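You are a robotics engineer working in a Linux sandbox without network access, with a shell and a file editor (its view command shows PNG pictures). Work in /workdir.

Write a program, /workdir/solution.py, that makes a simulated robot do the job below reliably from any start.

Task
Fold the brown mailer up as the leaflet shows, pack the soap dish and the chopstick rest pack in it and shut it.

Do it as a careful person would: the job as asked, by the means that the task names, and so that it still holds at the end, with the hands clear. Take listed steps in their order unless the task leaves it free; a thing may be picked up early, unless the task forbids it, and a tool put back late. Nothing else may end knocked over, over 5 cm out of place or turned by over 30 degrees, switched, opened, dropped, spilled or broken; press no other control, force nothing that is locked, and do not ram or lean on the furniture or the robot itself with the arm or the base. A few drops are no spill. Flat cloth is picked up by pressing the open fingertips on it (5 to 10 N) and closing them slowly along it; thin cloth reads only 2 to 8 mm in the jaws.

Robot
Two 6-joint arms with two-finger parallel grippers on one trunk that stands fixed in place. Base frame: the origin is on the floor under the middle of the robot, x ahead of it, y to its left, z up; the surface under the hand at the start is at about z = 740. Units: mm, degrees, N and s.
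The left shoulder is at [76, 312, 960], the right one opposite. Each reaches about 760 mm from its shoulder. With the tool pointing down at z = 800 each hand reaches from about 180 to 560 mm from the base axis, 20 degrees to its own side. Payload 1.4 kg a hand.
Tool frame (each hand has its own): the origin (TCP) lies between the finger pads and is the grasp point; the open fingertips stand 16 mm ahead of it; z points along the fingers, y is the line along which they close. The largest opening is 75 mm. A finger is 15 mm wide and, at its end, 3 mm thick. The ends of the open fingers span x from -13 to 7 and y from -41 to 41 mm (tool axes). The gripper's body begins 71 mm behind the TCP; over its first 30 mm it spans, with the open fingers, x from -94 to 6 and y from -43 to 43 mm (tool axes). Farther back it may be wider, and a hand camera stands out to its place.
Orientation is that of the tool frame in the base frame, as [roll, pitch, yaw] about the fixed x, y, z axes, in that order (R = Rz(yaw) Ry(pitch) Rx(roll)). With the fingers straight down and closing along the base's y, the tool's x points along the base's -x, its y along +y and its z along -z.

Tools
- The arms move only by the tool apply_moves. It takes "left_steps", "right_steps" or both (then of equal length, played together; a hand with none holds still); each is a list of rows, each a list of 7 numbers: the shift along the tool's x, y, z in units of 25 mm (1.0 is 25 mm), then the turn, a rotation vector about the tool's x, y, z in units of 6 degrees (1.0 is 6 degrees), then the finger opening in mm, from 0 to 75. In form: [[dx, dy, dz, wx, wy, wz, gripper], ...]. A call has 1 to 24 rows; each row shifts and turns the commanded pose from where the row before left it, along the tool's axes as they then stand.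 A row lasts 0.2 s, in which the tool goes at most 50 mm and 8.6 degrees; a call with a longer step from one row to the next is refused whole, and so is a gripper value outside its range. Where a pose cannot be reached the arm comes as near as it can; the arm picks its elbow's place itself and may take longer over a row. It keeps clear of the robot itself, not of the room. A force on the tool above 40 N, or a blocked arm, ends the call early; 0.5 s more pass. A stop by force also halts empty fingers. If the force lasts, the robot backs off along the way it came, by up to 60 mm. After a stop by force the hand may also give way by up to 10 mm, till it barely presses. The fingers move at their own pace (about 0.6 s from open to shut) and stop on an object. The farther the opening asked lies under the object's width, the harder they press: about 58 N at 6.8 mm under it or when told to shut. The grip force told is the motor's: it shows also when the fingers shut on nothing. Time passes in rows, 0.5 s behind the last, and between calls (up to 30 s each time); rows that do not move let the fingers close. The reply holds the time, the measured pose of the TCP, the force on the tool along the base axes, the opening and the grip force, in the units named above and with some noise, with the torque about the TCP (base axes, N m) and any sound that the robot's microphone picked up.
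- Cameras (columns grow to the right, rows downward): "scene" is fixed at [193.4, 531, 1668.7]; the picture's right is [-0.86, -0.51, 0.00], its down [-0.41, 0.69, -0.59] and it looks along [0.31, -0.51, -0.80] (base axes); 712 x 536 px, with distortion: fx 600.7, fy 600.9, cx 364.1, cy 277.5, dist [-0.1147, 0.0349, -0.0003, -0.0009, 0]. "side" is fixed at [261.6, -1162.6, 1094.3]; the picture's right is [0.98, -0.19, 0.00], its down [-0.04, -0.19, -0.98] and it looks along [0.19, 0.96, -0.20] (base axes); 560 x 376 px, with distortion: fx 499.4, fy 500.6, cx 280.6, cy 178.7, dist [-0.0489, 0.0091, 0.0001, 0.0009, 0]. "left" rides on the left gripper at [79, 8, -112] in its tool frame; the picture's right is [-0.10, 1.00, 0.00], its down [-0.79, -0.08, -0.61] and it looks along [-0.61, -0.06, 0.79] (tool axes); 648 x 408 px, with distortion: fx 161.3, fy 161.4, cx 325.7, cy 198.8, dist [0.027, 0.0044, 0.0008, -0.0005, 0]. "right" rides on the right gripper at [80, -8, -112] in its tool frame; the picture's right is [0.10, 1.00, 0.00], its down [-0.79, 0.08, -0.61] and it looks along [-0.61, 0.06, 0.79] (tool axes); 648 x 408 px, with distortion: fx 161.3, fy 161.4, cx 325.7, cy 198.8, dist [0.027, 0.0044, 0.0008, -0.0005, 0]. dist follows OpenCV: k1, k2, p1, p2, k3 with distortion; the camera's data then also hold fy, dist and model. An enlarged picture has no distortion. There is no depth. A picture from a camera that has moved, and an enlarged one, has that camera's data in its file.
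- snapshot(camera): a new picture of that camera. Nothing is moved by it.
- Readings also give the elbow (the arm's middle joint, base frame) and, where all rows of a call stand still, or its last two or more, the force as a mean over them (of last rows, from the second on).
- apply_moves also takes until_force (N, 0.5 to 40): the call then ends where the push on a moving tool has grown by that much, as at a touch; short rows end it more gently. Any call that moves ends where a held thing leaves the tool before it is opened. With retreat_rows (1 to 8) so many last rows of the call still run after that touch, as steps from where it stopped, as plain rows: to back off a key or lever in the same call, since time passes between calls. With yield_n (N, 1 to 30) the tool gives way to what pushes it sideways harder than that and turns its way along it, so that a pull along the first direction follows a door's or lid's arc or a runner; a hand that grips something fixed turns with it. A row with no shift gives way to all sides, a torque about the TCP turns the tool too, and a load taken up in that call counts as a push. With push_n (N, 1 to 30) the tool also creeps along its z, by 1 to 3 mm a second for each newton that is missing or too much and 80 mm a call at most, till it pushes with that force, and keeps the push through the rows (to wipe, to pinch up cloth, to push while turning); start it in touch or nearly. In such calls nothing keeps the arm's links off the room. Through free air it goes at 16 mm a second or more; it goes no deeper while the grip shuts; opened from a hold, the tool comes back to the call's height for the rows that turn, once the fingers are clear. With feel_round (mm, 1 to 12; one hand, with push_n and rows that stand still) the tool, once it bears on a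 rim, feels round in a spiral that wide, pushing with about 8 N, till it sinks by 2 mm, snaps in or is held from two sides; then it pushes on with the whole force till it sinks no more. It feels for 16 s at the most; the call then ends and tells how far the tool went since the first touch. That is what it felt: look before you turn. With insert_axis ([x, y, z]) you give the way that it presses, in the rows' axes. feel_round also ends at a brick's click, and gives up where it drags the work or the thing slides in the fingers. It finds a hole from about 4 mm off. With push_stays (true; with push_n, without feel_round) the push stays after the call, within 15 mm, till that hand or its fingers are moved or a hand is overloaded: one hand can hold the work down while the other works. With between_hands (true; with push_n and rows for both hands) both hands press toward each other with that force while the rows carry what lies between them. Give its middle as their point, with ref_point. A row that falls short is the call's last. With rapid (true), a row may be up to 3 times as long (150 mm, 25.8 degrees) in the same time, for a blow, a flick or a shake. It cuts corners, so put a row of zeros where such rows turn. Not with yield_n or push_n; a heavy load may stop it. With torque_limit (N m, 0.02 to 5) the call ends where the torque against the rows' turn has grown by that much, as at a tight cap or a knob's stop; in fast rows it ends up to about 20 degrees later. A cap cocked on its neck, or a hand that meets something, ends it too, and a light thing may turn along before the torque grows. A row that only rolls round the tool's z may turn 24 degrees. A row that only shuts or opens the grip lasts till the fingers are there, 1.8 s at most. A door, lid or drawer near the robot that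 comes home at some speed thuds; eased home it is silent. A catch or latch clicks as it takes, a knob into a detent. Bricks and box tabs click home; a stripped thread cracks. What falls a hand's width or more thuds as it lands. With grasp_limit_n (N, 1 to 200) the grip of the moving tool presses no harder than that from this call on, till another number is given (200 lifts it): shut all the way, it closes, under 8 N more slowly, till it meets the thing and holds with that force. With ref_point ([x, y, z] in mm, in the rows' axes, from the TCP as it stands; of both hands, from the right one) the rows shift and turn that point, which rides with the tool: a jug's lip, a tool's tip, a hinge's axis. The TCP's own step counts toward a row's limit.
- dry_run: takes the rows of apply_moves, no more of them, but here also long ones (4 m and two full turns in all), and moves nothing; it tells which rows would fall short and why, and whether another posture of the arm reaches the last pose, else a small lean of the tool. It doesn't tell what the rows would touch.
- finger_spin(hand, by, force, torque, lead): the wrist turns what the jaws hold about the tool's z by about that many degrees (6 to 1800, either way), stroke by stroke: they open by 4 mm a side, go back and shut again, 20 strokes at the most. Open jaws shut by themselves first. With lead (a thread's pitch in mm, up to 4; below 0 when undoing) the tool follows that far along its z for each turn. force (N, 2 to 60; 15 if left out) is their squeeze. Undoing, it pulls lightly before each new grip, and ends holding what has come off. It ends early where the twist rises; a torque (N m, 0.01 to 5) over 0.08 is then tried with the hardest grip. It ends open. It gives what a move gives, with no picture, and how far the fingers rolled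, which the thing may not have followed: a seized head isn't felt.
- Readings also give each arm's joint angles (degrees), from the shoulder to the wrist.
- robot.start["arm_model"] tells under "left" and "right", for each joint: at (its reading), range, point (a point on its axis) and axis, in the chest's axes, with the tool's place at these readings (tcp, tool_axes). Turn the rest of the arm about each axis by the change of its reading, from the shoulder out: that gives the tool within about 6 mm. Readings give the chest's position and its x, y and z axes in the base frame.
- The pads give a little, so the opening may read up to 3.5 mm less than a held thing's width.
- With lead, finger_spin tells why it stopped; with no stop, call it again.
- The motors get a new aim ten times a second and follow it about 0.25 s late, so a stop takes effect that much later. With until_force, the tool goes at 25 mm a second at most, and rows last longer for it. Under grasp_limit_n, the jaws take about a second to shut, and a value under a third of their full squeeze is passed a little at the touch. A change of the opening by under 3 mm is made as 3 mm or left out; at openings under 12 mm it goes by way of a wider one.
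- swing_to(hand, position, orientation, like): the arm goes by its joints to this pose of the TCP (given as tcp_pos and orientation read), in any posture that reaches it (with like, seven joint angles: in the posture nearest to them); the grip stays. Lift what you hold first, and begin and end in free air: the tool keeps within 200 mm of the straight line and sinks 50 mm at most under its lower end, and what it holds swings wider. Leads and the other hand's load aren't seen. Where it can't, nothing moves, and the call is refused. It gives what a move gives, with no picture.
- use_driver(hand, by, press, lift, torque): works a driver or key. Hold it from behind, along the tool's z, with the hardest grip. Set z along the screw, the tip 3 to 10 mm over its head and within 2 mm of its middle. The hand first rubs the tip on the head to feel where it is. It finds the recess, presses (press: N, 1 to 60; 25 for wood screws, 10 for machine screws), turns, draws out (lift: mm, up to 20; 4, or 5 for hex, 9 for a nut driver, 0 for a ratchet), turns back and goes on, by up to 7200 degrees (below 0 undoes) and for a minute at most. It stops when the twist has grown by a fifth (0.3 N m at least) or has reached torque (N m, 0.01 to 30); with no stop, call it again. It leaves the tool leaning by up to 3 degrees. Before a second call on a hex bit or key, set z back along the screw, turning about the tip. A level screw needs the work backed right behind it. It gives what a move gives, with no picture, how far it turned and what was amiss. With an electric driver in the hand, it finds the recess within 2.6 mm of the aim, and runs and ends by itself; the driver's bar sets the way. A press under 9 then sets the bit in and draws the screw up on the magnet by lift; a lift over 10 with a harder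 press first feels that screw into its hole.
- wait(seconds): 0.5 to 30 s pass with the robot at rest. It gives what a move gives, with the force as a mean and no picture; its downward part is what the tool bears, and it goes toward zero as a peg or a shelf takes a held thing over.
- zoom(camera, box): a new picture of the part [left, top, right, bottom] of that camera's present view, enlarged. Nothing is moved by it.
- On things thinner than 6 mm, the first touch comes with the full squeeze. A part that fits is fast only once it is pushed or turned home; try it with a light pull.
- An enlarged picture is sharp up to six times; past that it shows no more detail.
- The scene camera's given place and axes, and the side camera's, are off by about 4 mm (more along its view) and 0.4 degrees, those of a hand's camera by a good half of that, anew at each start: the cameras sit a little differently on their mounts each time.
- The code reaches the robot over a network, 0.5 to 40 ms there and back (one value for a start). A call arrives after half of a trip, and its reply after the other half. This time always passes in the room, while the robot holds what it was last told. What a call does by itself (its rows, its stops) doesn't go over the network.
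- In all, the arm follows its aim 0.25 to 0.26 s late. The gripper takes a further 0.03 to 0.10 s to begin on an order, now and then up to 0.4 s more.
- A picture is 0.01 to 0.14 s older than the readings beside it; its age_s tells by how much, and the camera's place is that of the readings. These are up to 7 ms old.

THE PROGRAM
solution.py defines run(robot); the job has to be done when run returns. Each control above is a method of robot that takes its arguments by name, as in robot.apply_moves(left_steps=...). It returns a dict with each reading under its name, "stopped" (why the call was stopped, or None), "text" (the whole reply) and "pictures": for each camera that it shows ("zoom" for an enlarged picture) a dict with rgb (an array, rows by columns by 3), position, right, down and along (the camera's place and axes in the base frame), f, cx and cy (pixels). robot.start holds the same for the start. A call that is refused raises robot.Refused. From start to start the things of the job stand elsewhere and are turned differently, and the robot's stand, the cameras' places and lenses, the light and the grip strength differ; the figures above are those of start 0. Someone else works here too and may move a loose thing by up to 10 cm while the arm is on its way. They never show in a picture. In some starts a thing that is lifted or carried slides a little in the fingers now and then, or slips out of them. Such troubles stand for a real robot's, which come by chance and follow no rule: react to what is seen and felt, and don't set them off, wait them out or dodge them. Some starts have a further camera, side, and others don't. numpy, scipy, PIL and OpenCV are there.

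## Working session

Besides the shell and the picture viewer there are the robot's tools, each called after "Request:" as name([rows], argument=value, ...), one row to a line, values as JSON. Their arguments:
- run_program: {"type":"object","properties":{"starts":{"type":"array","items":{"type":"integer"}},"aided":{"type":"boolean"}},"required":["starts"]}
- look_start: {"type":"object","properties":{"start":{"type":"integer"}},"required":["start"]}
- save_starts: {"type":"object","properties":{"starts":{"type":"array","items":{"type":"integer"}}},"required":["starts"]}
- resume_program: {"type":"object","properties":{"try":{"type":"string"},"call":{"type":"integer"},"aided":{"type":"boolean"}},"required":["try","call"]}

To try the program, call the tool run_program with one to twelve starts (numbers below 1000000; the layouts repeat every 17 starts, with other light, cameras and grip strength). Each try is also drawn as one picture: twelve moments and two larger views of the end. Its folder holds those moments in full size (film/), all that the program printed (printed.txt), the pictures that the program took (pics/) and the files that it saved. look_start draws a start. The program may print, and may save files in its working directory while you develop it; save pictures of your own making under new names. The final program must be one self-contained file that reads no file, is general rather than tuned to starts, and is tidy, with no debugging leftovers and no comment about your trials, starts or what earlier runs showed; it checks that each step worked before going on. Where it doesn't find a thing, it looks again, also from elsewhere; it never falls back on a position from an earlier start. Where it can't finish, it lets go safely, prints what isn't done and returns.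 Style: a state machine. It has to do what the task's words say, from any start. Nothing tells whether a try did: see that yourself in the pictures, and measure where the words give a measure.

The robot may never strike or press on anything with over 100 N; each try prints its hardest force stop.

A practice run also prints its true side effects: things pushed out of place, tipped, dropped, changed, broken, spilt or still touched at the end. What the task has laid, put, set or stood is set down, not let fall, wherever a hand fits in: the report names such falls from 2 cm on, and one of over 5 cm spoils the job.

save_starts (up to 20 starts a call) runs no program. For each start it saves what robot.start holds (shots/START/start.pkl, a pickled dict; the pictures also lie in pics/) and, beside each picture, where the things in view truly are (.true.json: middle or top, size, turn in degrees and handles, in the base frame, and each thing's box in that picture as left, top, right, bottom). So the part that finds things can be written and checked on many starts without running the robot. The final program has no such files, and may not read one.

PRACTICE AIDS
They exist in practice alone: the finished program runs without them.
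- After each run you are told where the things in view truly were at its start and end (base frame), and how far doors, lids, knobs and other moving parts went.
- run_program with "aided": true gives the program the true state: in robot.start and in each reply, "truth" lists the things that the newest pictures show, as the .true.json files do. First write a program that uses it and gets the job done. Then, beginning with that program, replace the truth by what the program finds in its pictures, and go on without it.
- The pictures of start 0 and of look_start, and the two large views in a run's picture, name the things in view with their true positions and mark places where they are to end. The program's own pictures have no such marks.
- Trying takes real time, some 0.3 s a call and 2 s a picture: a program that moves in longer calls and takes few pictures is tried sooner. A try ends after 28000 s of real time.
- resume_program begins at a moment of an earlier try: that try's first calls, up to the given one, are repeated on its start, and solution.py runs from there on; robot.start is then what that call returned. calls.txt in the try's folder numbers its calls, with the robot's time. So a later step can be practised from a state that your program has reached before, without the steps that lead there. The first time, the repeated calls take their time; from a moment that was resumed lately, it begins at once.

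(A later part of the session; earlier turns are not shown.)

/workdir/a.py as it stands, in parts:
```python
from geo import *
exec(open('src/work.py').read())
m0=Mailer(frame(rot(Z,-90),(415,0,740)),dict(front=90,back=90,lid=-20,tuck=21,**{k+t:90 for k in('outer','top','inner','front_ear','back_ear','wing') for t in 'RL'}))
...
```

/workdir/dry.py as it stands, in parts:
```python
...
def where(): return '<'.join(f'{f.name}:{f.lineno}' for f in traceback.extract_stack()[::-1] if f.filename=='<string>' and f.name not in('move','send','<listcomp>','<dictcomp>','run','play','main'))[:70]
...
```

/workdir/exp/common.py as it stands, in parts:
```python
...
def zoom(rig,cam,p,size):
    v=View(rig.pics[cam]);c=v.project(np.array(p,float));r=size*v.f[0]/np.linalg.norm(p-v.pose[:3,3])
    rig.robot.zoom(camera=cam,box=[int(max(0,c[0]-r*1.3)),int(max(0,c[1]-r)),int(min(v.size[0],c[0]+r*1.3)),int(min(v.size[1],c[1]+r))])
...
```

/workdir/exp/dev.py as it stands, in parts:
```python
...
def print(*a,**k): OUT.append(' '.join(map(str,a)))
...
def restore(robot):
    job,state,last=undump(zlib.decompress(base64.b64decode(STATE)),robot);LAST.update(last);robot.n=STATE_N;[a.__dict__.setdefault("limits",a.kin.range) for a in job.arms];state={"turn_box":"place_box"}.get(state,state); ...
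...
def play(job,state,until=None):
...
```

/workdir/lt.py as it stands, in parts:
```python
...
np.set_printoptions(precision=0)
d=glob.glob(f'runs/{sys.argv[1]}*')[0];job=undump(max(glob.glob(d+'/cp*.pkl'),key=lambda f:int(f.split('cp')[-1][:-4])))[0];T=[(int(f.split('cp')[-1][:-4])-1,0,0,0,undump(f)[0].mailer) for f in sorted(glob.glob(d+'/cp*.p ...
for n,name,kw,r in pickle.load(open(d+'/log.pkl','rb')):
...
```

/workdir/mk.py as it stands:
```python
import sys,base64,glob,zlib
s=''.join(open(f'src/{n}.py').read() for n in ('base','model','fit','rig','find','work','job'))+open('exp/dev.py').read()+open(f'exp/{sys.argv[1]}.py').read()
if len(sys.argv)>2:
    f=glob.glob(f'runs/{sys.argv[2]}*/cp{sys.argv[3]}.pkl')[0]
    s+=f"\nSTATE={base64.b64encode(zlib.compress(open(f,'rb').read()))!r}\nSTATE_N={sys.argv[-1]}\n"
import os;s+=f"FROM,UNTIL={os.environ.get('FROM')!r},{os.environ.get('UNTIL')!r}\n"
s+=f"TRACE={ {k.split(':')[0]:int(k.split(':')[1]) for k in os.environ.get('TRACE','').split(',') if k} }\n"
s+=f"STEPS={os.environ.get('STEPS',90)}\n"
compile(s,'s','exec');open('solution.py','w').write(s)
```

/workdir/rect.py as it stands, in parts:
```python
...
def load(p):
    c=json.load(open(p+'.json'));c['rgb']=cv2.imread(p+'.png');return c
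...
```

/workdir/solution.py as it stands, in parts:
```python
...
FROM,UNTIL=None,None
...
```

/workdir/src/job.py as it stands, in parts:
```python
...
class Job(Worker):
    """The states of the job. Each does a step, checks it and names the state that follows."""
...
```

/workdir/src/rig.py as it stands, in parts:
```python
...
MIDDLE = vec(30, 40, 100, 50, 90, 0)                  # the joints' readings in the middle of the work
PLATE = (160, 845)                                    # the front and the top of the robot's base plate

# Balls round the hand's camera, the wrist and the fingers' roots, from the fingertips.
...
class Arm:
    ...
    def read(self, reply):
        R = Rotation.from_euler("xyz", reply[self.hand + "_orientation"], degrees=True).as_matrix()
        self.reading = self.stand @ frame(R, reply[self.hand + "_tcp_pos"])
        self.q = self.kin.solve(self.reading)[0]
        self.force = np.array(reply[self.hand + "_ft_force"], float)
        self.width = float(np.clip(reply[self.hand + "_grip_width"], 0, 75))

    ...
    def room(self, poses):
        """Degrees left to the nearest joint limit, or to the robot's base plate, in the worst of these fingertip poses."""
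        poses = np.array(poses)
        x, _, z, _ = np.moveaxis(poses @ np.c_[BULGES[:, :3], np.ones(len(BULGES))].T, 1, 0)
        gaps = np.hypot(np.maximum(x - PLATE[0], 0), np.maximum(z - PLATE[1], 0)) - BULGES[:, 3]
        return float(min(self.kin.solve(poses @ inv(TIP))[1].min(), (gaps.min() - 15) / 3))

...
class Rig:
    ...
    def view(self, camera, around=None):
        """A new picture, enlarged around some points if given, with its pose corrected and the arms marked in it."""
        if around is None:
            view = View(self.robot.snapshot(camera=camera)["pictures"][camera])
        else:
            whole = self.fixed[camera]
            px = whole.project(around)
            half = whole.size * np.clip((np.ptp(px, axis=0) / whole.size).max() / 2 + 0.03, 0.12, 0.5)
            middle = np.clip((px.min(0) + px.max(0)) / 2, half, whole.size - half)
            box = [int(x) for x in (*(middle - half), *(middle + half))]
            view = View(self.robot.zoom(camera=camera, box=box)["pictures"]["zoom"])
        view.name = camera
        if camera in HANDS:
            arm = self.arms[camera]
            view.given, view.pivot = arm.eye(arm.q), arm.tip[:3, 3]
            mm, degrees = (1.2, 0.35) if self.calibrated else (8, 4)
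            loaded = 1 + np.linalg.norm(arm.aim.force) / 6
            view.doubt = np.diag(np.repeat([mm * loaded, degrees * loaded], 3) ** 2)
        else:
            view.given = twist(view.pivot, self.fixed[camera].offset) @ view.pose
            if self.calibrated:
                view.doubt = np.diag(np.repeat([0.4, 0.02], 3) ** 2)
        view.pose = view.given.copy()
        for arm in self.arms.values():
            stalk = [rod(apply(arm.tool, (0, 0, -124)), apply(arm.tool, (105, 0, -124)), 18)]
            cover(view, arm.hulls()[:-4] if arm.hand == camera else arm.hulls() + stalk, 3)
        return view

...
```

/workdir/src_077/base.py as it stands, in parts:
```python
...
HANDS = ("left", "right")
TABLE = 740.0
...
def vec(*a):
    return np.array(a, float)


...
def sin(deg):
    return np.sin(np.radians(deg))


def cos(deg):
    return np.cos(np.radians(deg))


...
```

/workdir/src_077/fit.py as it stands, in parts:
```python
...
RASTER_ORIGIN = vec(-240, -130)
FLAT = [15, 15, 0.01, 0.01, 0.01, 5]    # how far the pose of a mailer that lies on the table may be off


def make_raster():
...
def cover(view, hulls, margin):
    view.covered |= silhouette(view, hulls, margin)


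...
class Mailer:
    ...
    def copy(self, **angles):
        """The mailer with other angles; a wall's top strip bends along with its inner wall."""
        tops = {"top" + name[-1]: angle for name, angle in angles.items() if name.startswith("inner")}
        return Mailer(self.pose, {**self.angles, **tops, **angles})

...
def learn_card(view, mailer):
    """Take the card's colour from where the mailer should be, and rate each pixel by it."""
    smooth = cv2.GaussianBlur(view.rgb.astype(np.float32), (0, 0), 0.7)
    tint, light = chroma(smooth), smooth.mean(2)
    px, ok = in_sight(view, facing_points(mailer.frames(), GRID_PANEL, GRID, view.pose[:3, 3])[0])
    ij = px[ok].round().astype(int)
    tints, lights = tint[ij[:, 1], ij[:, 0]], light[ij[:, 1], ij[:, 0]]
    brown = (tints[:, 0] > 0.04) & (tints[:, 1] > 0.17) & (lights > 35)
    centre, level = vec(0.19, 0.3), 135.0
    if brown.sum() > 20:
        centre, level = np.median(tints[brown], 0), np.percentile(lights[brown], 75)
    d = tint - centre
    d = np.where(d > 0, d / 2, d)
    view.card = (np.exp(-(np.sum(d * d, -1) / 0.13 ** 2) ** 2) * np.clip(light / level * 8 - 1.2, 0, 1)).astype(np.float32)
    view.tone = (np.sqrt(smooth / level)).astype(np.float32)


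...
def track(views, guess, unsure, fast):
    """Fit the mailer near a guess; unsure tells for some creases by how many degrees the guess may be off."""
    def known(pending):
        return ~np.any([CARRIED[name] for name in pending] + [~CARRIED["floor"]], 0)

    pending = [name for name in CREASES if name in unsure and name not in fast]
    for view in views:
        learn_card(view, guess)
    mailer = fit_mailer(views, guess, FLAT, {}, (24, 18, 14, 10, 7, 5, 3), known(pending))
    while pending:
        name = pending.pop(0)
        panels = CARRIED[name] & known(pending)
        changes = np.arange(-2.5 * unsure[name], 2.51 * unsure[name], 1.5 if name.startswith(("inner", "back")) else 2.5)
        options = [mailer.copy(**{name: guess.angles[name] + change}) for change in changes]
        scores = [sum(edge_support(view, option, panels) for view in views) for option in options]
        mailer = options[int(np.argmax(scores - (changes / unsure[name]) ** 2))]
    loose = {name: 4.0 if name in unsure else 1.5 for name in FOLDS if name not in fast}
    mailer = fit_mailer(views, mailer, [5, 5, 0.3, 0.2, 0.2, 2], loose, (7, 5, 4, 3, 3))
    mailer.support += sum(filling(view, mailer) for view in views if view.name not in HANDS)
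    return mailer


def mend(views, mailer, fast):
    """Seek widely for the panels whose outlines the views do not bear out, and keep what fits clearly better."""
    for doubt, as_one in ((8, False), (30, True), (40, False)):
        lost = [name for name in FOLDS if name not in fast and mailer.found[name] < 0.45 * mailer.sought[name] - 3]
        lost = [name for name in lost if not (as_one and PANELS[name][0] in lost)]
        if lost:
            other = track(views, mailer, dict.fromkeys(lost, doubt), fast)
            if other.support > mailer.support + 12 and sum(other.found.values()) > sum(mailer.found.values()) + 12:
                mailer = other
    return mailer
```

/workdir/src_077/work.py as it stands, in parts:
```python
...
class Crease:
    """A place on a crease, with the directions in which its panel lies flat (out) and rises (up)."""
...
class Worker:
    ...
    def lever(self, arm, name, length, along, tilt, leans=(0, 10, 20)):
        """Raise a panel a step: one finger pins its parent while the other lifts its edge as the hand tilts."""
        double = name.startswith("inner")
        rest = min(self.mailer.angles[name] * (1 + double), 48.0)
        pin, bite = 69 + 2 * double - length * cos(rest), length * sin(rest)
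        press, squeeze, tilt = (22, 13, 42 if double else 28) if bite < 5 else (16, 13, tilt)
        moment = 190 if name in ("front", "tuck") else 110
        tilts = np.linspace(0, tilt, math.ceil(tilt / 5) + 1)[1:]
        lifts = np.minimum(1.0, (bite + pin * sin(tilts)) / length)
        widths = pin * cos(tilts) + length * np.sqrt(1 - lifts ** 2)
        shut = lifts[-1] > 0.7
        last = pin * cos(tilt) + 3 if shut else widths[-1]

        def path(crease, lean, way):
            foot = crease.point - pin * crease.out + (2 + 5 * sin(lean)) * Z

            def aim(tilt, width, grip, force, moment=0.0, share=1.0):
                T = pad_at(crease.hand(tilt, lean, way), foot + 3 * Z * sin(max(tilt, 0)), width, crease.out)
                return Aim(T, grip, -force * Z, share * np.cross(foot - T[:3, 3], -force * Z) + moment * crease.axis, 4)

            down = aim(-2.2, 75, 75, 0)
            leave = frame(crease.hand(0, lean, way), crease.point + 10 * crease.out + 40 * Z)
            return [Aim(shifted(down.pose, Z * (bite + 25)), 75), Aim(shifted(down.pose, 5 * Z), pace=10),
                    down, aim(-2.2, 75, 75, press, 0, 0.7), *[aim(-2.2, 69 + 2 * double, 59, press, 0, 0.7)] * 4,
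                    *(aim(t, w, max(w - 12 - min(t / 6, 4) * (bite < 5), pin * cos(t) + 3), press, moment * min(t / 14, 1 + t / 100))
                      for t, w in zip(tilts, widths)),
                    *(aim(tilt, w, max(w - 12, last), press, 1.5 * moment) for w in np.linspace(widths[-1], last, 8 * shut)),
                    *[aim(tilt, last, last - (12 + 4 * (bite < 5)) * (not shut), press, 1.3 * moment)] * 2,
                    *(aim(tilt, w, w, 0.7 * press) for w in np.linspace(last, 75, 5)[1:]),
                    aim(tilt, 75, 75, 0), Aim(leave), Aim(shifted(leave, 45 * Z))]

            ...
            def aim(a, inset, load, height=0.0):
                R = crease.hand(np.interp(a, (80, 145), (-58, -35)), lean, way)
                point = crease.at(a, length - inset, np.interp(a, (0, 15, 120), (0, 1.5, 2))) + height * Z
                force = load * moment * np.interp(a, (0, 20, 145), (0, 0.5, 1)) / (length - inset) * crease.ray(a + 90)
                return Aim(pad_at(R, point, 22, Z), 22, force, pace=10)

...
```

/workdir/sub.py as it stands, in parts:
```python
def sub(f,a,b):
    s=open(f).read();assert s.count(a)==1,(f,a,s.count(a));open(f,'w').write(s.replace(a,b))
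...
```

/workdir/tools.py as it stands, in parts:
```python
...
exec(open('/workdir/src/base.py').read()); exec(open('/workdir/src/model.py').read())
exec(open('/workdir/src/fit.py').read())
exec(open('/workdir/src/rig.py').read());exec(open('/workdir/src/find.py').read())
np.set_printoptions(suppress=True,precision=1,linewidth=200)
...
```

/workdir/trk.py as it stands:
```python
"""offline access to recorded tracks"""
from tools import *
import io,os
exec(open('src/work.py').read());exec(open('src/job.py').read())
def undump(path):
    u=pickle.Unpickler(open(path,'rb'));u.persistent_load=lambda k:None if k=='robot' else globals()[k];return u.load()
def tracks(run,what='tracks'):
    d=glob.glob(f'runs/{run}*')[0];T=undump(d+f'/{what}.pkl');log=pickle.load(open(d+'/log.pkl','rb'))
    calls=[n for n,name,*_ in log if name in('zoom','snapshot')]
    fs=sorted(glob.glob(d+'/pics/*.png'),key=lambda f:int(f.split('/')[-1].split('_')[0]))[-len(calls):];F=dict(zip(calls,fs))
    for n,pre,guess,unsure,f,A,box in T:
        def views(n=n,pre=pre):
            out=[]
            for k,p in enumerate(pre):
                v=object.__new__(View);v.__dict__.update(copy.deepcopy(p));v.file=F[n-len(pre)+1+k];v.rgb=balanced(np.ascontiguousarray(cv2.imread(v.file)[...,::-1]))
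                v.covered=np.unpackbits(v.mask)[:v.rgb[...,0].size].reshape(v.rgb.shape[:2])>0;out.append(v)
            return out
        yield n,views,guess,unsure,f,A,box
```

```bash
cd /workdir && cat sub.py && python3 - <<'E'
from sub import *
sub('src/fit.py','''    d = tint - centre
    d = np.where(d > 0, d / 2, d)
    view.card = (np.exp(-(np.sum(d * d, -1) / 0.13 ** 2) ** 2) * np.clip(light / level * 8 - 1.2, 0, 1)).astype(np.float32)
''','''    d = tint - np.float32([centre, LIT_CARD])[:, None, None]
    d = np.where(d > 0, d / 2, d)
    view.card = (np.exp(-(np.sum(d * d, -1).min(0) / 0.13 ** 2) ** 2) * np.clip(light / level * 8 - 1.2, 0, 1)).astype(np.float32)
''')
sub('src/fit.py','centre, level = vec(0.19, 0.3), 135.0','centre, level = LIT_CARD, 135.0')
sub('src/fit.py','''FLAT = [15, 15, 0.01, 0.01, 0.01, 5]    # how far the pose of a mailer that lies on the table may be off
''','''FLAT = [15, 15, 0.01, 0.01, 0.01, 5]    # how far the pose of a mailer that lies on the table may be off
LIT_CARD = (0.18, 0.29)                 # the card's tint in full light; in the shade it is deeper
''')
sub('src/fit.py','''        options = [mailer.copy(**{name: guess.angles[name] + change}) for change in changes]
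''','''        limits = (-8, 100) if name.startswith(("outer", "inner")) else (-60, 130)
        options = [mailer.copy(**{name: np.clip(guess.angles[name] + change, *limits)}) for change in changes]
''')
sub('src/fit.py','''            if other.support > mailer.support + 12 and sum(other.found.values()) > sum(mailer.found.values()) + 12:
''','''            gain = min(other.support - mailer.support, sum(other.found.values()) - sum(mailer.found.values()))
            swung = [name for name in lost if abs(other.angles[name] - mailer.angles[name]) > 12]
            if gain > 12 and sum(other.found[name] - 0.55 * other.sought[name] for name in swung) >= 0:
''')
sub('src/rig.py','''PLATE = (160, 845)                                    # the front and the top of the robot's base plate
''','''PLATE = ((-120, 160), (-430, 430), (785, 845))        # the extent of the robot's base plate
''')
sub('src/rig.py','np.maximum(x - PLATE[0], 0), np.maximum(z - PLATE[1], 0)','np.maximum(x - PLATE[0][1], 0), np.maximum(z - PLATE[2][1], 0)')
sub('src/rig.py','''        view.pose = view.given.copy()
        for arm in self.arms.values():
''','''        view.pose = view.given.copy()
        cover(view, [vec(*itertools.product(*PLATE))] * (camera not in HANDS), 3)
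        for arm in self.arms.values():
''')
E
cat src/find.py; cat exp/all.py; ./o 078_start16 100 260 150 | head -40
```

```text
def sub(f,a,b):
    s=open(f).read();assert s.count(a)==1,(f,a,s.count(a));open(f,'w').write(s.replace(a,b))
def between(f,a,b,new):
    s=open(f).read();i=s.index(a);j=s.index(b,i+1) if b else len(s);open(f,'w').write(s[:i]+new+s[j:])


CELL = 4.0
MAP = np.stack(np.meshgrid(np.arange(-60, 1000, CELL), np.arange(-760, 760, CELL), indexing="ij"), -1)


def from_above(view, z):
    """The view laid on the level z, cell by cell of the map, and where it shows that level."""
    points = np.column_stack([MAP.reshape(-1, 2), np.full(MAP[..., 0].size, z)])
    px, ok = in_sight(view, points, 1)
    smooth = cv2.GaussianBlur(view.rgb.astype(np.float32), (0, 0), 0.8)
    return sample(smooth, px.reshape(MAP.shape)), ok.reshape(MAP.shape[:2])


def is_table(rgb):
    tint = chroma(rgb)
    return (tint[..., 0] < -0.07) & (tint[..., 1] > 0) & (rgb.mean(-1) > 20)


def card_or_table(rgb):
    tint = chroma(rgb)
    return 1.0 * ((tint[..., 0] > 0.06) & (tint[..., 1] > 0.2) & (tint.sum(-1) > 0.36) & (rgb.mean(-1) > 35)) - is_table(rgb)


def blueness(rgb):
    return -(chroma(rgb)[..., 1] + 0.06) / 0.2


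def paleness(rgb):
    return 2.5 * np.log(rgb[..., 2] / GREEN[2] + 0.06) - 8 * np.linalg.norm(chroma(rgb) - (0.06, 0.13), axis=-1) + 0.7


# For each item: its size, how its colour is rated (from -1 to 1), and the height from which it shows that colour.
ITEMS = {"soap dish": (vec(94, 54, 18), blueness, 5), "chopstick rest pack": (vec(85, 48, 17), paleness, 17)}
BLOCK = np.array([(a, b, c) for a in (-0.5, 0.5) for b in (-0.5, 0.5) for c in (0, 1)])


def best_place(votes, inside, size, yaws, allowed):
    """The pose on the table at which a shape covers the most votes and its surroundings the fewest."""
    cells = np.stack(np.meshgrid(*[np.arange(-size, size + 1, CELL)] * 2, indexing="ij"), -1)
    best = (-np.inf, None)
    for yaw in yaws:
        shape = inside(cells @ rot(Z, yaw)[:2, :2]).astype(np.float32)
        width = 2 * round(math.sqrt(shape.sum()) / 16 + 2) + 1
        pattern = 2 * shape - cv2.dilate(shape, cv2.getStructuringElement(cv2.MORPH_ELLIPSE, (width, width)))
        score = cv2.filter2D(votes, -1, pattern / np.abs(pattern).sum(), borderType=cv2.BORDER_CONSTANT)
        score[~allowed] = -np.inf
        at = np.unravel_index(np.argmax(score), score.shape)
        if score[at] > best[0]:
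            best = (score[at], frame(rot(Z, yaw), (*MAP[at], TABLE)))
    return best


def vote(views, z, rating):
    """For each cell of the map, from 1 where the views show the thing to -1 where they show the table."""
    votes, count = np.zeros((2, *MAP.shape[:2]), np.float32)
    for view in views:
        rgb, seen = from_above(view, z)
        seen &= np.linalg.norm(MAP - view.pose[:2, 3], axis=-1) < 2.2 * (view.pose[2, 3] - z)
        votes += seen * np.clip(rating(rgb), -1, 1)
        count += seen
    return votes / np.maximum(count, 1)


def find_blank(views):
    """The flat blank's rough pose."""
    allowed = (MAP[..., 0] > 180) & (MAP[..., 0] < 700)
    votes = vote(views, TABLE + CARD, card_or_table)
    return Mailer(best_place(votes, lambda uv: panel_at(uv) >= 0, 320, range(-180, 180, 3), allowed)[1])


def relocate(view, mailer):
    """The rough pose of a partly folded mailer that has been moved, from its silhouette."""
    votes, before = vote([view], TABLE, card_or_table), from_above(view, TABLE)[1]
    cover(view, mailer.hulls(), 0)
    shadow = (before & ~from_above(view, TABLE)[1]).astype(np.float32)
    centre = mailer.pose[:2, 3]
    allowed = np.linalg.norm(MAP - centre, axis=-1) < 200
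    place = best_place(votes, lambda d: sample(shadow, ((d + centre - MAP[0, 0]) / CELL)[..., ::-1]) > 0.5,
                       400, range(-60, 61, 3), allowed)[1]
    return Mailer(place @ frame(rot(Z, mailer.yaw)), mailer.angles)


def find_margins(view, mailer):
    """Where the table begins, and where the free part of it ends at the leaflet (both along x)."""
    cover(view, mailer.hulls(), 4)
    rgb, seen = from_above(view, TABLE)
    x, y = MAP[..., 0], MAP[..., 1]
    table = ndimage.binary_opening(is_table(rgb) & seen, np.ones((3, 3))) & (np.abs(y) < 560) & (x > 160)
    edge = np.percentile(np.where(table, x, 999).min(0)[table.any(0)], 15)
    upright = ndimage.binary_opening(~is_table(rgb) & seen, np.ones((23, 23)))
    return edge, np.where(upright & (np.abs(y) < 330) & (x > edge + 300), x, 900).min()


def outline_support(view, corners):
    """Along a body's outline in the view, in pixels: how far it ends the thing that is sought, how far it is in sight, and its length."""
    hull = cv2.convexHull(view.project(corners).astype(np.float32))[:, 0]
    sides = np.roll(hull, -1, 0) - hull
    lengths = np.linalg.norm(sides, axis=1, keepdims=True) + 1e-6
    px = hull + np.linspace(0.15, 0.85, 12)[:, None, None] * sides
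    out = (1.5 + lengths.sum() / 200) * sides[:, ::-1] * (1, -1) / lengths
    free = sample(view.free, px + out) * np.all((px + out > 0) & (px + out < view.size), -1) * lengths[:, 0] / 12
    inside, outside = sample(view.thing, px - out), sample(view.thing, px + out)
    return np.sum(np.tanh(inside - outside) * np.clip(inside + 1, 0, 1) * free), free.sum(), lengths.sum()


def find_item(views, name, mailer, edge, far):
    """The pose of an item that lies on the table or on a flat part of the mailer, or None."""
    def placed(x):
        return rough @ frame(rot(Z, x[2]), (x[0], x[1], 0))

    def support(x):
        return np.array([outline_support(view, apply(placed(x), corners)) for view in seeing] + [(0, 0, 0)]).T

    size, rating, lowest = ITEMS[name]
    corners = np.maximum(BLOCK * size, (-99, -99, lowest))
    hulls = mailer.hulls()
    flat = [i for i, hull in enumerate(hulls) if hull[:, 2].max() < TABLE + 10]
    for view in views:
        cover(view, [beyond(hull, TABLE + size[2] + 4) for hull in hulls], 1)
        view.thing = cv2.GaussianBlur(rating(cv2.GaussianBlur(view.rgb, (0, 0), 0.6)).astype(np.float32).clip(-2, 2), (0, 0), 0.9)
        view.free = (~view.covered).astype(np.float32)
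    votes = ndimage.grey_closing(vote(views, TABLE + (lowest + size[2]) / 2, rating), 4)
    ahead, aside = MAP[..., 0], np.abs(MAP[..., 1])
    allowed = (ahead > edge) & (ahead < np.where(aside < 330, far - 45, 760)) & (aside < 640)
    allowed &= ndimage.uniform_filter(vote(views, TABLE, lambda rgb: 2 * np.abs(card_or_table(rgb)) - 1), 40) > -0.35
    found = [(0.75, None)]
    for _ in range(3):
        score, rough = best_place(votes, lambda uv: np.all(np.abs(uv) < size[:2] / 2 + 2, -1), 72, range(0, 180, 6), allowed)
        if score < 0.2:
            break
        rough[2, 3] += CARD * (panel_at((inv(mailer.pose) @ rough)[:2, 3]) in flat)
        seeing = [view for view in views if in_sight(view, apply(rough, corners))[1].sum() >= 3]
        simplex = np.vstack([np.zeros(3), 3 * np.eye(3)])
        best = optimize.minimize(lambda x: -support(x)[0].sum(), simplex[0], method="Nelder-Mead",
                                 options={"initial_simplex": simplex, "xatol": 0.1, "fatol": 0.05}).x
        borne, shown, whole = support(best)
        found.append((np.max(borne / np.maximum(shown, 0.6 * whole).clip(50)) + max(score - 0.35, 0), placed(best)))
        FOUND.append(f'{score:.2f}/{found[-1][0]:.2f}'.replace('0.','.'))
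        allowed &= np.linalg.norm(MAP - rough[:2, 3], axis=-1) > 60
    return max(found, key=lambda option: option[0])[1]
FOUND=[]
def main(robot):
    job,state=restore(robot) if 'STATE' in globals() else (Job(robot),'survey')
    play(job,FROM or state,UNTIL)
==lift_edges 128
[144] q.88.86.88.88.91 375,-35,-6 tuck=9
[159] q.88.88.88.88.90 375,-37,-5
[174] q.88.88.88.88.88 375,-41,-5
[188] q.88.88.88.88.88 374,-43,-5 tuck=11
[203] q.88.88.88.88.88 374,-47,-5 tuck=14
[218] q.88.88.88.88.88 374,-52,-5
[232] q.87.87.87.88.88 373,-58,-5
[247] q.86.80.86.86.86 372,-62,-5 tuck=30
```

```bash
cd /workdir && for d in runs/069* runs/073* runs/078*; do echo -n "${d:5} : "; awk '/^==lift_edges/{f=1;next} /^==raise_walls/{f=0} f' $d/out.txt | sed -E 's/^\[[0-9]+\] q[.0-9]+ box [-0-9,]+ ?//' | cut -c1-30 | tr '\n' ';' | sed 's/tuck=/t/g;s/front=/f/g;s/ //g'; echo -n " || "; awk '/^==lift_side/{f=1;next} /^==/{f=0} f' $d/out.txt | sed -E 's/^\[[0-9]+\] q[.0-9]+ box [-0-9,]+ ?//' | cut -c1-30 | tr '\n' ';' | sed 's/inner/i/g;s/ //g'; echo; done
```

```text
069_start14 : t14;t29;f12; || iR=16;iL=16;
069_start2 : t12;t28;f7;f9;f26; || !281stoppedinrow1(rig;back=86iR=18;iL=18BADtuck:27/23;
069_start3 : t6;t12;t16;t32;f5;;f9;;f12; || iR=4;iR=20;
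069_start5 : t13;t24;f11;f15; || !255stoppedinrow2(rig;back=83iR=18;iL=10;
069_start8 : t14;t32;f10;f16; || iR=15;iL=14BADtuck:35/31;
073_start1 : t13;t30;f9;f15; || iR=16;iL=15;
073_start10 : t7;t14;t30;f5;f10;f12; || iR=15;iL=14;
073_start3 : t8;t14;t29;f6;;f8;f11;; || iR=7;iR=19;iL=17;
073_start4 : t12;t26;f10;f26; || BADlid:-50/-22wingR:57/-0t;iR=9BADwingL:14/-0lid:-;iL=4;;iL=18;
073_start6 : t7;t16;t30;f8;f14; || iR=7;iR=18;
073_start7 : t12;t28;f11;f23; || iR=17;iL=17;
078_start11 : t11;t27;f9;f15; || iR=17;iL=17;
078_start13 : t10;;t13;t15;t30;f10;;f24; || iR=18;iL=16;
078_start16 : t9;;;t11;t14;;;t30;f7;f8;f11; || iR=19;iL=19;
078_start6 : t12;t19;t34;f8;f12; || iR=16;
078_start7 : t13;t28;f11; || !243stoppedinrow1(rig;iR=19;iL=17;
078_start9 : t12;t18;t34;!173stoppedinrow22(ri;TROUBLE173stoppedinrow22;==recover173;f7;;==clear_table186;==place_blank192;f17; || iR=15;iL=15;
```

```bash
cd /workdir && cat > t31.py <<'E'
import pickle,glob,sys,numpy as np
run,lo,hi=sys.argv[1],int(sys.argv[2]),int(sys.argv[3])
log=pickle.load(open(glob.glob(f'runs/{run}*')[0]+'/log.pkl','rb'))
for n,name,kw,r in log:
    if lo<=n<=hi and name=='apply_moves' and kw.get('grasp_limit_n')==13:
        h=[k[:-6] for k in kw if k.endswith('steps')][0];rows=kw[h+'_steps']
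        print(n,len(rows),f"ask{rows[-1][6]:.0f} w{r[h+'_grip_width']:.1f} g{r[h+'_grasp_force']:.0f}",np.round(r[h+'_ft_force']).astype(int),end=' | ' if len(rows)==24 else '\n')
E
python3 t31.py 078_start16 128 250; python3 t31.py 078_start11 0 200 | head -4; STEPS=3 TRACE=lever:4 python3 mk.py all 078_start16 128
```

```text
139 24 ask69 w68.3 g0 [ 1  0 15] | 140 18 ask75 w74.8 g0 [ 0  0 -1]
154 24 ask48 w47.6 g0 [0 0 9] | 155 21 ask75 w74.8 g0 [ 0 -1 -2]
169 24 ask48 w48.8 g0 [ 0  2 11] | 170 21 ask75 w75.0 g0 [-1 -1 -1]
183 24 ask48 w46.5 g0 [ 0 -1 10] | 184 21 ask75 w74.8 g0 [ 0  0 -2]
198 24 ask47 w48.5 g0 [-2  2  9] | 199 21 ask75 w74.8 g0 [ 1  0 -2]
213 24 ask47 w46.2 g0 [-3  2 10] | 214 21 ask75 w75.0 g0 [ 0 -1 -1]
227 24 ask47 w47.6 g0 [1 1 8] | 228 21 ask75 w74.8 g0 [ 2  0 -1]
242 24 ask46 w47.8 g10 [ 1  2 11] | 243 21 ask75 w75.0 g0 [ 4 -1  0]
155 24 ask69 w68.1 g0 [ 2  0 15] | 156 18 ask75 w75.1 g0 [ 5 -2  0]
169 24 ask47 w48.8 g9 [ 0  2 10] | 170 21 ask75 w75.1 g0 [ 0 -1  0]
185 24 ask70 w68.5 g0 [ 2  0 17] | 186 18 ask75 w75.1 g0 [-1  0 -2]
200 24 ask52 w51.4 g0 [ 0 -3 10] | 
```

Request:
resume_program(try="078_start16", call=128, aided=true)

```text
start 16: the program ran to its end; ended at 179 s after 150 calls; force stops 0; side effects: none; picture: runs/079_start16/film.png
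truly, at the start (base frame, mm): brown mailer middle [419.0, -31.0, 741.0], turned -25.0 degrees; soap dish middle [572.0, 294.0, 749.0], turned 156.0 degrees; brown mailer inside top [421.0, -27.0, 743.0], turned -25.0 degrees; chopstick rest pack middle [379.0, -406.0, 748.0], turned 163.0 degrees; brown mailer front wall middle [382.0, -110.0, 741.0], turned to 0.0 degrees (shut 90.0, open 0.0); brown mailer left front ear middle [274.0, -58.0, 741.0], turned to -0.0 degrees (shut 90.0, open 0.0); brown mailer left outer wall middle [303.0, 24.0, 741.0], turned to -0.0 degrees (shut 90.0, open 0.0); brown mailer right front ear middle [492.0, -160.0, 741.0], turned to -0.0 degrees (shut 90.0, open 0.0); brown mailer left wall top middle [273.0, 38.0, 741.0], turned to 0.0 degrees (shut 90.0, open 0.0); brown mailer left inner wall middle [243.0, 52.0, 741.0], turned to 0.0 degrees (shut 90.0, open 0.0); brown mailer right outer wall middle [536.0, -85.0, 741.0], turned to -0.0 degrees (shut 90.0, open 0.0); brown mailer left back ear middle [347.0, 98.0, 741.0], turned to 0.0 degrees (shut 90.0, open 0.0); brown mailer back wall middle [457.0, 49.0, 741.0], turned to -0.0 degrees (shut 90.0, open 0.0); brown mailer left lid wing middle [395.0, 173.0, 741.0], turned to 0.0 degrees (shut 90.0, open 0.0); brown mailer right wall top middle [566.0, -99.0, 741.0], turned to 0.0 degrees (shut 90.0, open 0.0); brown mailer right inner wall middle [596.0, -113.0, 741.0], turned to 0.0 degrees (shut 90.0, open 0.0)
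truly, at the end (base frame, mm): brown mailer middle [374.0, -39.0, 742.0], turned -5.0 degrees; soap dish middle [382.0, 461.0, 749.0], turned -180.0 degrees; brown mailer inside top [375.0, -35.0, 743.0], turned -5.0 degrees; chopstick rest pack middle [381.0, -462.0, 748.0], turned 179.0 degrees; brown mailer tuck flap middle [398.0, 215.0, 746.0], turned to 9.9 degrees (shut 90.0, open 0.0); brown mailer lid middle [390.0, 133.0, 742.0], turned to 0.0 degrees (shut 90.0, open 0.0); brown mailer right lid wing middle [499.0, 124.0, 742.0], turned to 0.0 degrees (shut 90.0, open 0.0); brown mailer left lid wing middle [282.0, 144.0, 742.0], turned to 0.1 degrees (shut 90.0, open 0.0); brown mailer back wall middle [382.0, 48.0, 742.0], turned to -0.0 degrees (shut 90.0, open 0.0); brown mailer right back ear middle [502.0, 35.0, 742.0], turned to 0.0 degrees (shut 90.0, open 0.0); brown mailer left back ear middle [262.0, 57.0, 742.0], turned to 0.0 degrees (shut 90.0, open 0.0); brown mailer right outer wall middle [502.0, -51.0, 742.0], turned to 0.0 degrees (shut 90.0, open 0.0); brown mailer left outer wall middle [247.0, -28.0, 742.0], turned to 0.0 degrees (shut 90.0, open 0.0); brown mailer right wall top middle [536.0, -54.0, 742.0], turned to 0.0 degrees (shut 90.0, open 0.0); brown mailer left wall top middle [213.0, -25.0, 742.0], turned to -0.0 degrees (shut 90.0, open 0.0); brown mailer right inner wall middle [568.0, -57.0, 742.0], turned to 0.0 degrees (shut 90.0, open 0.0)
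truly, parts that move: brown mailer front wall turns from 90 (shut) to 0 (open) degrees: 0 at the start, 0 to 0 on the way, -0 at the end; brown mailer left front ear turns from 90 (shut) to 0 (open) degrees: -0 at the start, -0 to -0 on the way, 0 at the end; brown mailer left outer wall turns from 90 (shut) to 0 (open) degrees: -0 at the start, -0 to -0 on the way, 0 at the end; brown mailer right front ear turns from 90 (shut) to 0 (open) degrees: -0 at the start, -0 to -0 on the way, 0 at the end; brown mailer left wall top turns from 90 (shut) to 0 (open) degrees: 0 at the start, 0 to 0 on the way, -0 at the end; brown mailer left inner wall turns from 90 (shut) to 0 (open) degrees: 0 at the start, 0 to 0 on the way, -0 at the end; brown mailer right outer wall turns from 90 (shut) to 0 (open) degrees: -0 at the start, -0 to -0 on the way, 0 at the end; brown mailer left back ear turns from 90 (shut) to 0 (open) degrees: 0 at the start, 0 to 0 on the way, 0 at the end
real 107 ==lift_edges 278
```

```bash
cd /workdir && cat runs/079*/out.txt | cut -c1-110
```

```text
==lift_edges 128
 152 e[-1  1 -4][ 0  2 18]w68 tuck=8
[177] q.95.95 box 375,-34,-6  
 200 e[ 1  3 -4][ 1  1 12]w57 tuck=10
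[228] q.95.95 box 375,-38,-5  
 250 e[-1  4 -4][-2  1 14]w57 tuck=14
 253 e[-1  4 -5][-1  2 10]w52 tuck=10
[278] q.97.97 box 374,-39,-5  
==lift_edges 278
```

```bash
cd /workdir && cat lt.py; cat > t32.py <<'E'
from trk import *
import sys
run=sys.argv[1];name=sys.argv[2];d=glob.glob(f'runs/{run}*')[0]
job=undump(sorted(glob.glob(d+'/cp*.pkl'),key=lambda f:int(f.split('cp')[-1][:-4]))[-1])[0]
log=pickle.load(open(d+'/log.pkl','rb'));T={t[0]:t[4] for t in undump(d+'/tracks.pkl')};m=None;prev=None;ang=0;box=None
L={'tuck':54.2,'front':60}[name];full={'tuck':'tuck flap','front':'front wall'}[name]
for n,nm,kw,r in log:
    if n in T: m=T[n]
    for t in r.get('truth') or []:
        if t['name'].endswith(full): ang=t['now']
        if t['name']=='brown mailer': box=t['centre']
    if nm=='apply_moves':
        if prev: print(prev,f'ang{ang:.0f} edge({L*cos(ang):.0f},{L*sin(ang):.0f}) y{box[1]:.0f}');prev=None
        if kw.get('grasp_limit_n',200)<100 and int(sys.argv[3])<=n<=int(sys.argv[4]):
            h=[k[:-6] for k in kw if k.endswith('steps')][0];a=job.rig.arms[h];a.read(r);c=Crease(m,name);P=a.tip
            f=sorted([((p-c.point)@c.out,p[2]-TABLE) for s in(1,-1) for p in [P[:3,3]+s*P[:3,1]*a.width/2]])
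            prev=f"{n} ask{kw[h+'_steps'][-1][6]:.0f} w{a.width:.0f} g{r[h+'_grasp_force']:.0f} F{a.force[2]:.0f} A({f[0][0]:.0f},{f[0][1]:.0f}) B({f[1][0]:.0f},{f[1][1]:.0f})"
E
python3 t32.py 079 tuck 140 266
```

```text
#!/usr/bin/env python3
"""tips in the mailer's frame: lt.py run lo hi"""
import sys,os
from trk import *
np.set_printoptions(precision=0)
d=glob.glob(f'runs/{sys.argv[1]}*')[0];job=undump(max(glob.glob(d+'/cp*.pkl'),key=lambda f:int(f.split('cp')[-1][:-4])))[0];T=[(int(f.split('cp')[-1][:-4])-1,0,0,0,undump(f)[0].mailer) for f in sorted(glob.glob(d+'/cp*.pkl'),key=lambda f:int(f.split('cp')[-1][:-4]))] if not os.path.exists(d+'/tracks.pkl') else undump(d+'/tracks.pkl')
for n,name,kw,r in pickle.load(open(d+'/log.pkl','rb')):
    if name=='apply_moves' and int(sys.argv[2])<=n<=int(sys.argv[3]):
        P=([job.mailer]+[t[4] for t in T if t[0]<n])[-1].pose;s=str(n)
        for a in job.arms:
            a.read(r)
            if a.hand+'_steps' in kw or np.linalg.norm(a.force)>8: s+=f" {a.hand[0]}{len(kw.get(a.hand+'_steps',[]))} {apply(inv(P),a.tip[:3,3])} F{a.force@P[:3,:3]} w{a.width:.0f} g{r[a.hand+'_grasp_force']:.0f}"
        print(re.sub(' +',' ',s.replace('.','')).replace('[ ','['),*[l[:60] for l in r['text'].split('\n') if not l.startswith(('left','right','chest','time','stops so'))])
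141 ask75 w75 g0 F6 A(-15,1) B(60,-1) ang0 edge(54,0) y-37
144 ask75 w75 g0 F16 A(-14,-1) B(61,-3) ang0 edge(54,0) y-35
147 ask59 w69 g13 F19 A(-14,-1) B(55,-4) ang8 edge(54,7) y-35
150 ask56 w68 g12 F18 A(-14,-1) B(54,4) ang8 edge(54,8) y-34
153 ask52 w52 g0 F14 A(-9,0) B(38,21) ang8 edge(54,8) y-34
156 ask69 w68 g0 F14 A(-11,1) B(48,35) ang8 edge(54,8) y-34
159 ask73 w71 g0 F11 A(-9,1) B(52,37) ang8 edge(54,8) y-34
162 ask75 w74 g0 F7 A(-9,3) B(56,40) ang8 edge(54,8) y-34
165 ask75 w74 g0 F-1 A(-17,12) B(52,40) ang8 edge(54,8) y-34
168 ask75 w74 g0 F-1 A(-27,39) B(48,39) ang8 edge(54,8) y-34
171 ask75 w74 g0 F-2 A(-28,86) B(47,86) ang8 edge(54,8) y-34
189 ask75 w74 g0 F6 A(-17,1) B(58,-1) ang8 edge(54,8) y-34
192 ask75 w74 g0 F14 A(-15,-0) B(59,-3) ang8 edge(54,8) y-33
195 ask59 w66 g11 F12 A(-12,-0) B(54,-3) ang10 edge(53,9) y-36
198 ask56 w57 g0 F12 A(-7,1) B(48,17) ang10 edge(53,9) y-36
201 ask52 w54 g0 F11 A(-8,2) B(36,33) ang10 edge(53,9) y-35
204 ask49 w50 g0 F9 A(-8,2) B(23,41) ang10 edge(53,9) y-35
207 ask68 w68 g0 F6 A(-6,3) B(34,57) ang10 edge(53,9) y-36
210 ask75 w75 g0 F2 A(-6,5) B(40,65) ang10 edge(53,9) y-38
213 ask75 w75 g0 F-0 A(-20,11) B(38,58) ang10 edge(53,9) y-38
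216 ask75 w75 g0 F2 A(-27,27) B(45,48) ang10 edge(53,9) y-38
219 ask75 w75 g0 F-1 A(-27,64) B(48,64) ang10 edge(53,9) y-38
222 ask75 w75 g0 F-1 A(-27,87) B(48,86) ang10 edge(53,9) y-38
239 ask75 w75 g0 F7 A(-16,1) B(59,-1) ang10 edge(53,9) y-38
242 ask75 w75 g0 F16 A(-15,-0) B(60,-3) ang10 edge(53,9) y-36
245 ask59 w67 g12 F14 A(-14,-0) B(54,-3) ang18 edge(52,17) y-39
248 ask56 w57 g1 F14 A(-6,1) B(48,17) ang10 edge(53,9) y-39
251 ask52 w52 g0 F10 A(-7,2) B(35,33) ang10 edge(53,9) y-39
254 ask48 w47 g0 F10 A(-6,2) B(23,39) ang10 edge(53,9) y-39
257 ask68 w67 g0 F6 A(-6,4) B(34,57) ang10 edge(53,9) y-39
260 ask75 w74 g0 F2 A(-5,5) B(40,64) ang10 edge(53,9) y-39
263 ask75 w74 g0 F-1 A(-19,11) B(39,58) ang10 edge(53,9) y-39
266 ask75 w74 g0 F-0 A(-26,26) B(46,48) ang10 edge(53,9) y-39
```

```bash
cd /workdir && python3 - <<'E'
from sub import *
sub('src/work.py','''        press, squeeze, tilt = (22, 13, 42 if double else 28) if bite < 5 else (16, 13, tilt)
''','''        press, squeeze, tilt = (22, 13, 42 if double else 28) if bite < 5 else (18, 9, tilt)
        level, share = (-2.2, 0.7) if bite < 5 else (0.0, 1.0)
''')
sub('src/work.py','''            down = aim(-2.2, 75, 75, 0)
''','''            down = aim(level, 75, 75, 0)
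''')
sub('src/work.py','''                    down, aim(-2.2, 75, 75, press, 0, 0.7), *[aim(-2.2, 69 + 2 * double, 59, press, 0, 0.7)] * 4,
''','''                    down, aim(level, 75, 75, press, 0, share), *[aim(level, 69 + 2 * double, 59, press, 0, share)] * 4,
''')
E
grep -h == runs/078_start13/out.txt runs/073_start3/out.txt | grep -E 'lift_edges|raise_walls'; UNTIL=raise_walls python3 mk.py all 078_start16 128
```

```text
==lift_edges 128
==raise_walls 250
==lift_edges 103
==raise_walls 225
```

Request:
resume_program(try="078_start16", call=128, aided=true)

```text
start 16: the program ran to its end; ended at 315 s after 182 calls; force stops 0; side effects: none; picture: runs/080_start16/film.png
truly, at the start (base frame, mm): brown mailer middle [419.0, -31.0, 741.0], turned -25.0 degrees; soap dish middle [572.0, 294.0, 749.0], turned 156.0 degrees; brown mailer inside top [421.0, -27.0, 743.0], turned -25.0 degrees; chopstick rest pack middle [379.0, -406.0, 748.0], turned 163.0 degrees; brown mailer front wall middle [382.0, -110.0, 741.0], turned to 0.0 degrees (shut 90.0, open 0.0); brown mailer left front ear middle [274.0, -58.0, 741.0], turned to -0.0 degrees (shut 90.0, open 0.0); brown mailer left outer wall middle [303.0, 24.0, 741.0], turned to -0.0 degrees (shut 90.0, open 0.0); brown mailer right front ear middle [492.0, -160.0, 741.0], turned to -0.0 degrees (shut 90.0, open 0.0); brown mailer left wall top middle [273.0, 38.0, 741.0], turned to 0.0 degrees (shut 90.0, open 0.0); brown mailer left inner wall middle [243.0, 52.0, 741.0], turned to 0.0 degrees (shut 90.0, open 0.0); brown mailer right outer wall middle [536.0, -85.0, 741.0], turned to -0.0 degrees (shut 90.0, open 0.0); brown mailer left back ear middle [347.0, 98.0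, 741.0], turned to 0.0 degrees (shut 90.0, open 0.0); brown mailer back wall middle [457.0, 49.0, 741.0], turned to -0.0 degrees (shut 90.0, open 0.0); brown mailer left lid wing middle [395.0, 173.0, 741.0], turned to 0.0 degrees (shut 90.0, open 0.0); brown mailer right wall top middle [566.0, -99.0, 741.0], turned to 0.0 degrees (shut 90.0, open 0.0); brown mailer right inner wall middle [596.0, -113.0, 741.0], turned to 0.0 degrees (shut 90.0, open 0.0)
truly, at the end (base frame, mm): brown mailer middle [372.0, -54.0, 742.0], turned -6.0 degrees; soap dish middle [382.0, 461.0, 749.0], turned -180.0 degrees; brown mailer inside top [373.0, -50.0, 743.0], turned -6.0 degrees; chopstick rest pack middle [381.0, -462.0, 748.0], turned 179.0 degrees; brown mailer front wall middle [364.0, -140.0, 747.0], turned to 10.6 degrees (shut 90.0, open 0.0); brown mailer left front ear middle [244.0, -127.0, 747.0], turned to 0.0 degrees (shut 90.0, open 0.0); brown mailer left outer wall middle [245.0, -41.0, 742.0], turned to 0.0 degrees (shut 90.0, open 0.0); brown mailer right front ear middle [484.0, -151.0, 747.0], turned to 0.0 degrees (shut 90.0, open 0.0); brown mailer left wall top middle [211.0, -38.0, 742.0], turned to -0.0 degrees (shut 90.0, open 0.0); brown mailer back wall middle [381.0, 33.0, 742.0], turned to -0.0 degrees (shut 90.0, open 0.0); brown mailer right outer wall middle [500.0, -67.0, 742.0], turned to 0.0 degrees (shut 90.0, open 0.0); brown mailer left inner wall middle [179.0, -35.0, 742.0], turned to -0.0 degrees (shut 90.0, open 0.0); brown mailer left back ear middle [261.0, 44.0, 742.0], turned to 0.0 degrees (shut 90.0, open 0.0); brown mailer right wall top middle [533.0, -70.0, 742.0], turned to -0.0 degrees (shut 90.0, open 0.0); brown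 mailer right back ear middle [501.0, 20.0, 742.0], turned to 0.1 degrees (shut 90.0, open 0.0); brown mailer right inner wall middle [566.0, -73.0, 742.0], turned to -0.0 degrees (shut 90.0, open 0.0)
truly, parts that move: brown mailer front wall turns from 90 (shut) to 0 (open) degrees: 0 at the start, 0 to 10.6 on the way, 10.6 at the end; brown mailer left front ear turns from 90 (shut) to 0 (open) degrees: -0 at the start, -0 to -0 on the way, 0 at the end; brown mailer left outer wall turns from 90 (shut) to 0 (open) degrees: -0 at the start, -0 to -0 on the way, 0 at the end; brown mailer right front ear turns from 90 (shut) to 0 (open) degrees: -0 at the start, -0 to -0 on the way, 0 at the end; brown mailer left wall top turns from 90 (shut) to 0 (open) degrees: 0 at the start, 0 to 0 on the way, -0 at the end; brown mailer left inner wall turns from 90 (shut) to 0 (open) degrees: 0 at the start, 0 to 0 on the way, -0 at the end; brown mailer right outer wall turns from 90 (shut) to 0 (open) degrees: -0 at the start, -0 to -0 on the way, 0 at the end; brown mailer left back ear turns from 90 (shut) to 0 (open) degrees: 0 at the start, 0 to 0 on the way, 0 at the end
real 221 [310] q.91.91 box 372,-54,-6
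```

```bash
cd /workdir && cat runs/080*/out.txt | cut -c1-110
```

```text
==lift_edges 128
[144] q.95.95 box 375,-34,-6 tuck=6 
[159] q.96.96 box 375,-35,-6  
[174] q.96.95 box 375,-36,-6  
[189] q.96.96 box 375,-37,-5  
[204] q.96.96 box 376,-36,-5 tuck=11 
[219] q.96.96 box 376,-38,-5 tuck=14 
[234] q.96.96 box 375,-42,-5  
[249] q.96.96 box 375,-47,-5 tuck=16 
[264] q.96.92 box 372,-55,-6 tuck=27 
[280] q.94.88 box 372,-55,-6 front=5 
[295] q.91.87 box 372,-56,-6 front=10 
[310] q.91.91 box 372,-54,-6  
```

```bash
cd /workdir && cat > exp/lv.py <<'E'
_send3=_send
def _send(s,rows,squeeze):
    k=_send3(s,rows,squeeze)
    if squeeze and squeeze<100: s.robot.zoom(camera=list(rows)[0],box=[215,120,435,260])
    return k
def main(robot):
    job,state=restore(robot) if 'STATE' in globals() else (Job(robot),'survey')
    play(job,FROM or state,UNTIL)
E
STEPS=1 TRACE=lever:1 python3 mk.py lv 079_start16 278
```

```text
(no output)
```

Request:
resume_program(try="079_start16", call=278, aided=true)

```text
start 16: the program ran to its end; ended at 225 s after 204 calls; force stops 0; side effects: none; picture: runs/081_start16/film.png
truly, at the start (base frame, mm): brown mailer middle [419.0, -31.0, 741.0], turned -25.0 degrees; soap dish middle [572.0, 294.0, 749.0], turned 156.0 degrees; brown mailer inside top [421.0, -27.0, 743.0], turned -25.0 degrees; chopstick rest pack middle [379.0, -406.0, 748.0], turned 163.0 degrees; brown mailer front wall middle [382.0, -110.0, 741.0], turned to 0.0 degrees (shut 90.0, open 0.0); brown mailer left front ear middle [274.0, -58.0, 741.0], turned to -0.0 degrees (shut 90.0, open 0.0); brown mailer left outer wall middle [303.0, 24.0, 741.0], turned to -0.0 degrees (shut 90.0, open 0.0); brown mailer right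 front ear middle [492.0, -160.0, 741.0], turned to -0.0 degrees (shut 90.0, open 0.0); brown mailer left wall top middle [273.0, 38.0, 741.0], turned to 0.0 degrees (shut 90.0, open 0.0); brown mailer left inner wall middle [243.0, 52.0, 741.0], turned to 0.0 degrees (shut 90.0, open 0.0); brown mailer right outer wall middle [536.0, -85.0, 741.0], turned to -0.0 degrees (shut 90.0, open 0.0); brown mailer left back ear middle [347.0, 98.0, 741.0], turned to 0.0 degrees (shut 90.0, open 0.0); brown mailer back wall middle [457.0, 49.0, 741.0], turned to -0.0 degrees (shut 90.0, open 0.0); brown mailer left lid wing middle [395.0, 173.0, 741.0], turned to 0.0 degrees (shut 90.0, open 0.0); brown mailer right wall top middle [566.0, -99.0, 741.0], turned to 0.0 degrees (shut 90.0, open 0.0); brown mailer right inner wall middle [596.0, -113.0, 741.0], turned to 0.0 degrees (shut 90.0, open 0.0)
truly, at the end (base frame, mm): brown mailer middle [374.0, -43.0, 742.0], turned -5.0 degrees; soap dish middle [382.0, 461.0, 749.0], turned -180.0 degrees; brown mailer inside top [375.0, -39.0, 743.0], turned -5.0 degrees; chopstick rest pack middle [381.0, -462.0, 748.0], turned 179.0 degrees; brown mailer tuck flap middle [397.0, 212.0, 746.0], turned to 10.0 degrees (shut 90.0, open 0.0); brown mailer lid middle [390.0, 130.0, 741.0], turned to 0.0 degrees (shut 90.0, open 0.0); brown mailer right lid wing middle [499.0, 121.0, 742.0], turned to 0.1 degrees (shut 90.0, open 0.0); brown mailer left lid wing middle [281.0, 141.0, 742.0], turned to 0.1 degrees (shut 90.0, open 0.0); brown mailer back wall middle [382.0, 45.0, 742.0], turned to -0.0 degrees (shut 90.0, open 0.0); brown mailer right back ear middle [502.0, 32.0, 742.0], turned to 0.0 degrees (shut 90.0, open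 0.0); brown mailer left back ear middle [262.0, 54.0, 742.0], turned to 0.0 degrees (shut 90.0, open 0.0); brown mailer right outer wall middle [502.0, -54.0, 742.0], turned to 0.0 degrees (shut 90.0, open 0.0); brown mailer left outer wall middle [246.0, -31.0, 742.0], turned to 0.0 degrees (shut 90.0, open 0.0); brown mailer right wall top middle [536.0, -57.0, 742.0], turned to 0.0 degrees (shut 90.0, open 0.0); brown mailer left wall top middle [213.0, -28.0, 742.0], turned to -0.0 degrees (shut 90.0, open 0.0); brown mailer right inner wall middle [568.0, -60.0, 742.0], turned to 0.0 degrees (shut 90.0, open 0.0)
truly, parts that move: brown mailer front wall turns from 90 (shut) to 0 (open) degrees: 0 at the start, 0 to 0 on the way, -0 at the end; brown mailer left front ear turns from 90 (shut) to 0 (open) degrees: -0 at the start, -0 to -0 on the way, 0 at the end; brown mailer left outer wall turns from 90 (shut) to 0 (open) degrees: -0 at the start, -0 to -0 on the way, 0 at the end; brown mailer right front ear turns from 90 (shut) to 0 (open) degrees: -0 at the start, -0 to -0 on the way, 0 at the end; brown mailer left wall top turns from 90 (shut) to 0 (open) degrees: 0 at the start, 0 to 0 on the way, -0 at the end; brown mailer left inner wall turns from 90 (shut) to 0 (open) degrees: 0 at the start, 0 to 0 on the way, -0 at the end; brown mailer right outer wall turns from 90 (shut) to 0 (open) degrees: -0 at the start, -0 to -0 on the way, 0 at the end; brown mailer left back ear turns from 90 (shut) to 0 (open) degrees: 0 at the start, 0 to 0 on the way, 0 at the end
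real 115 ==lift_edges 482
```

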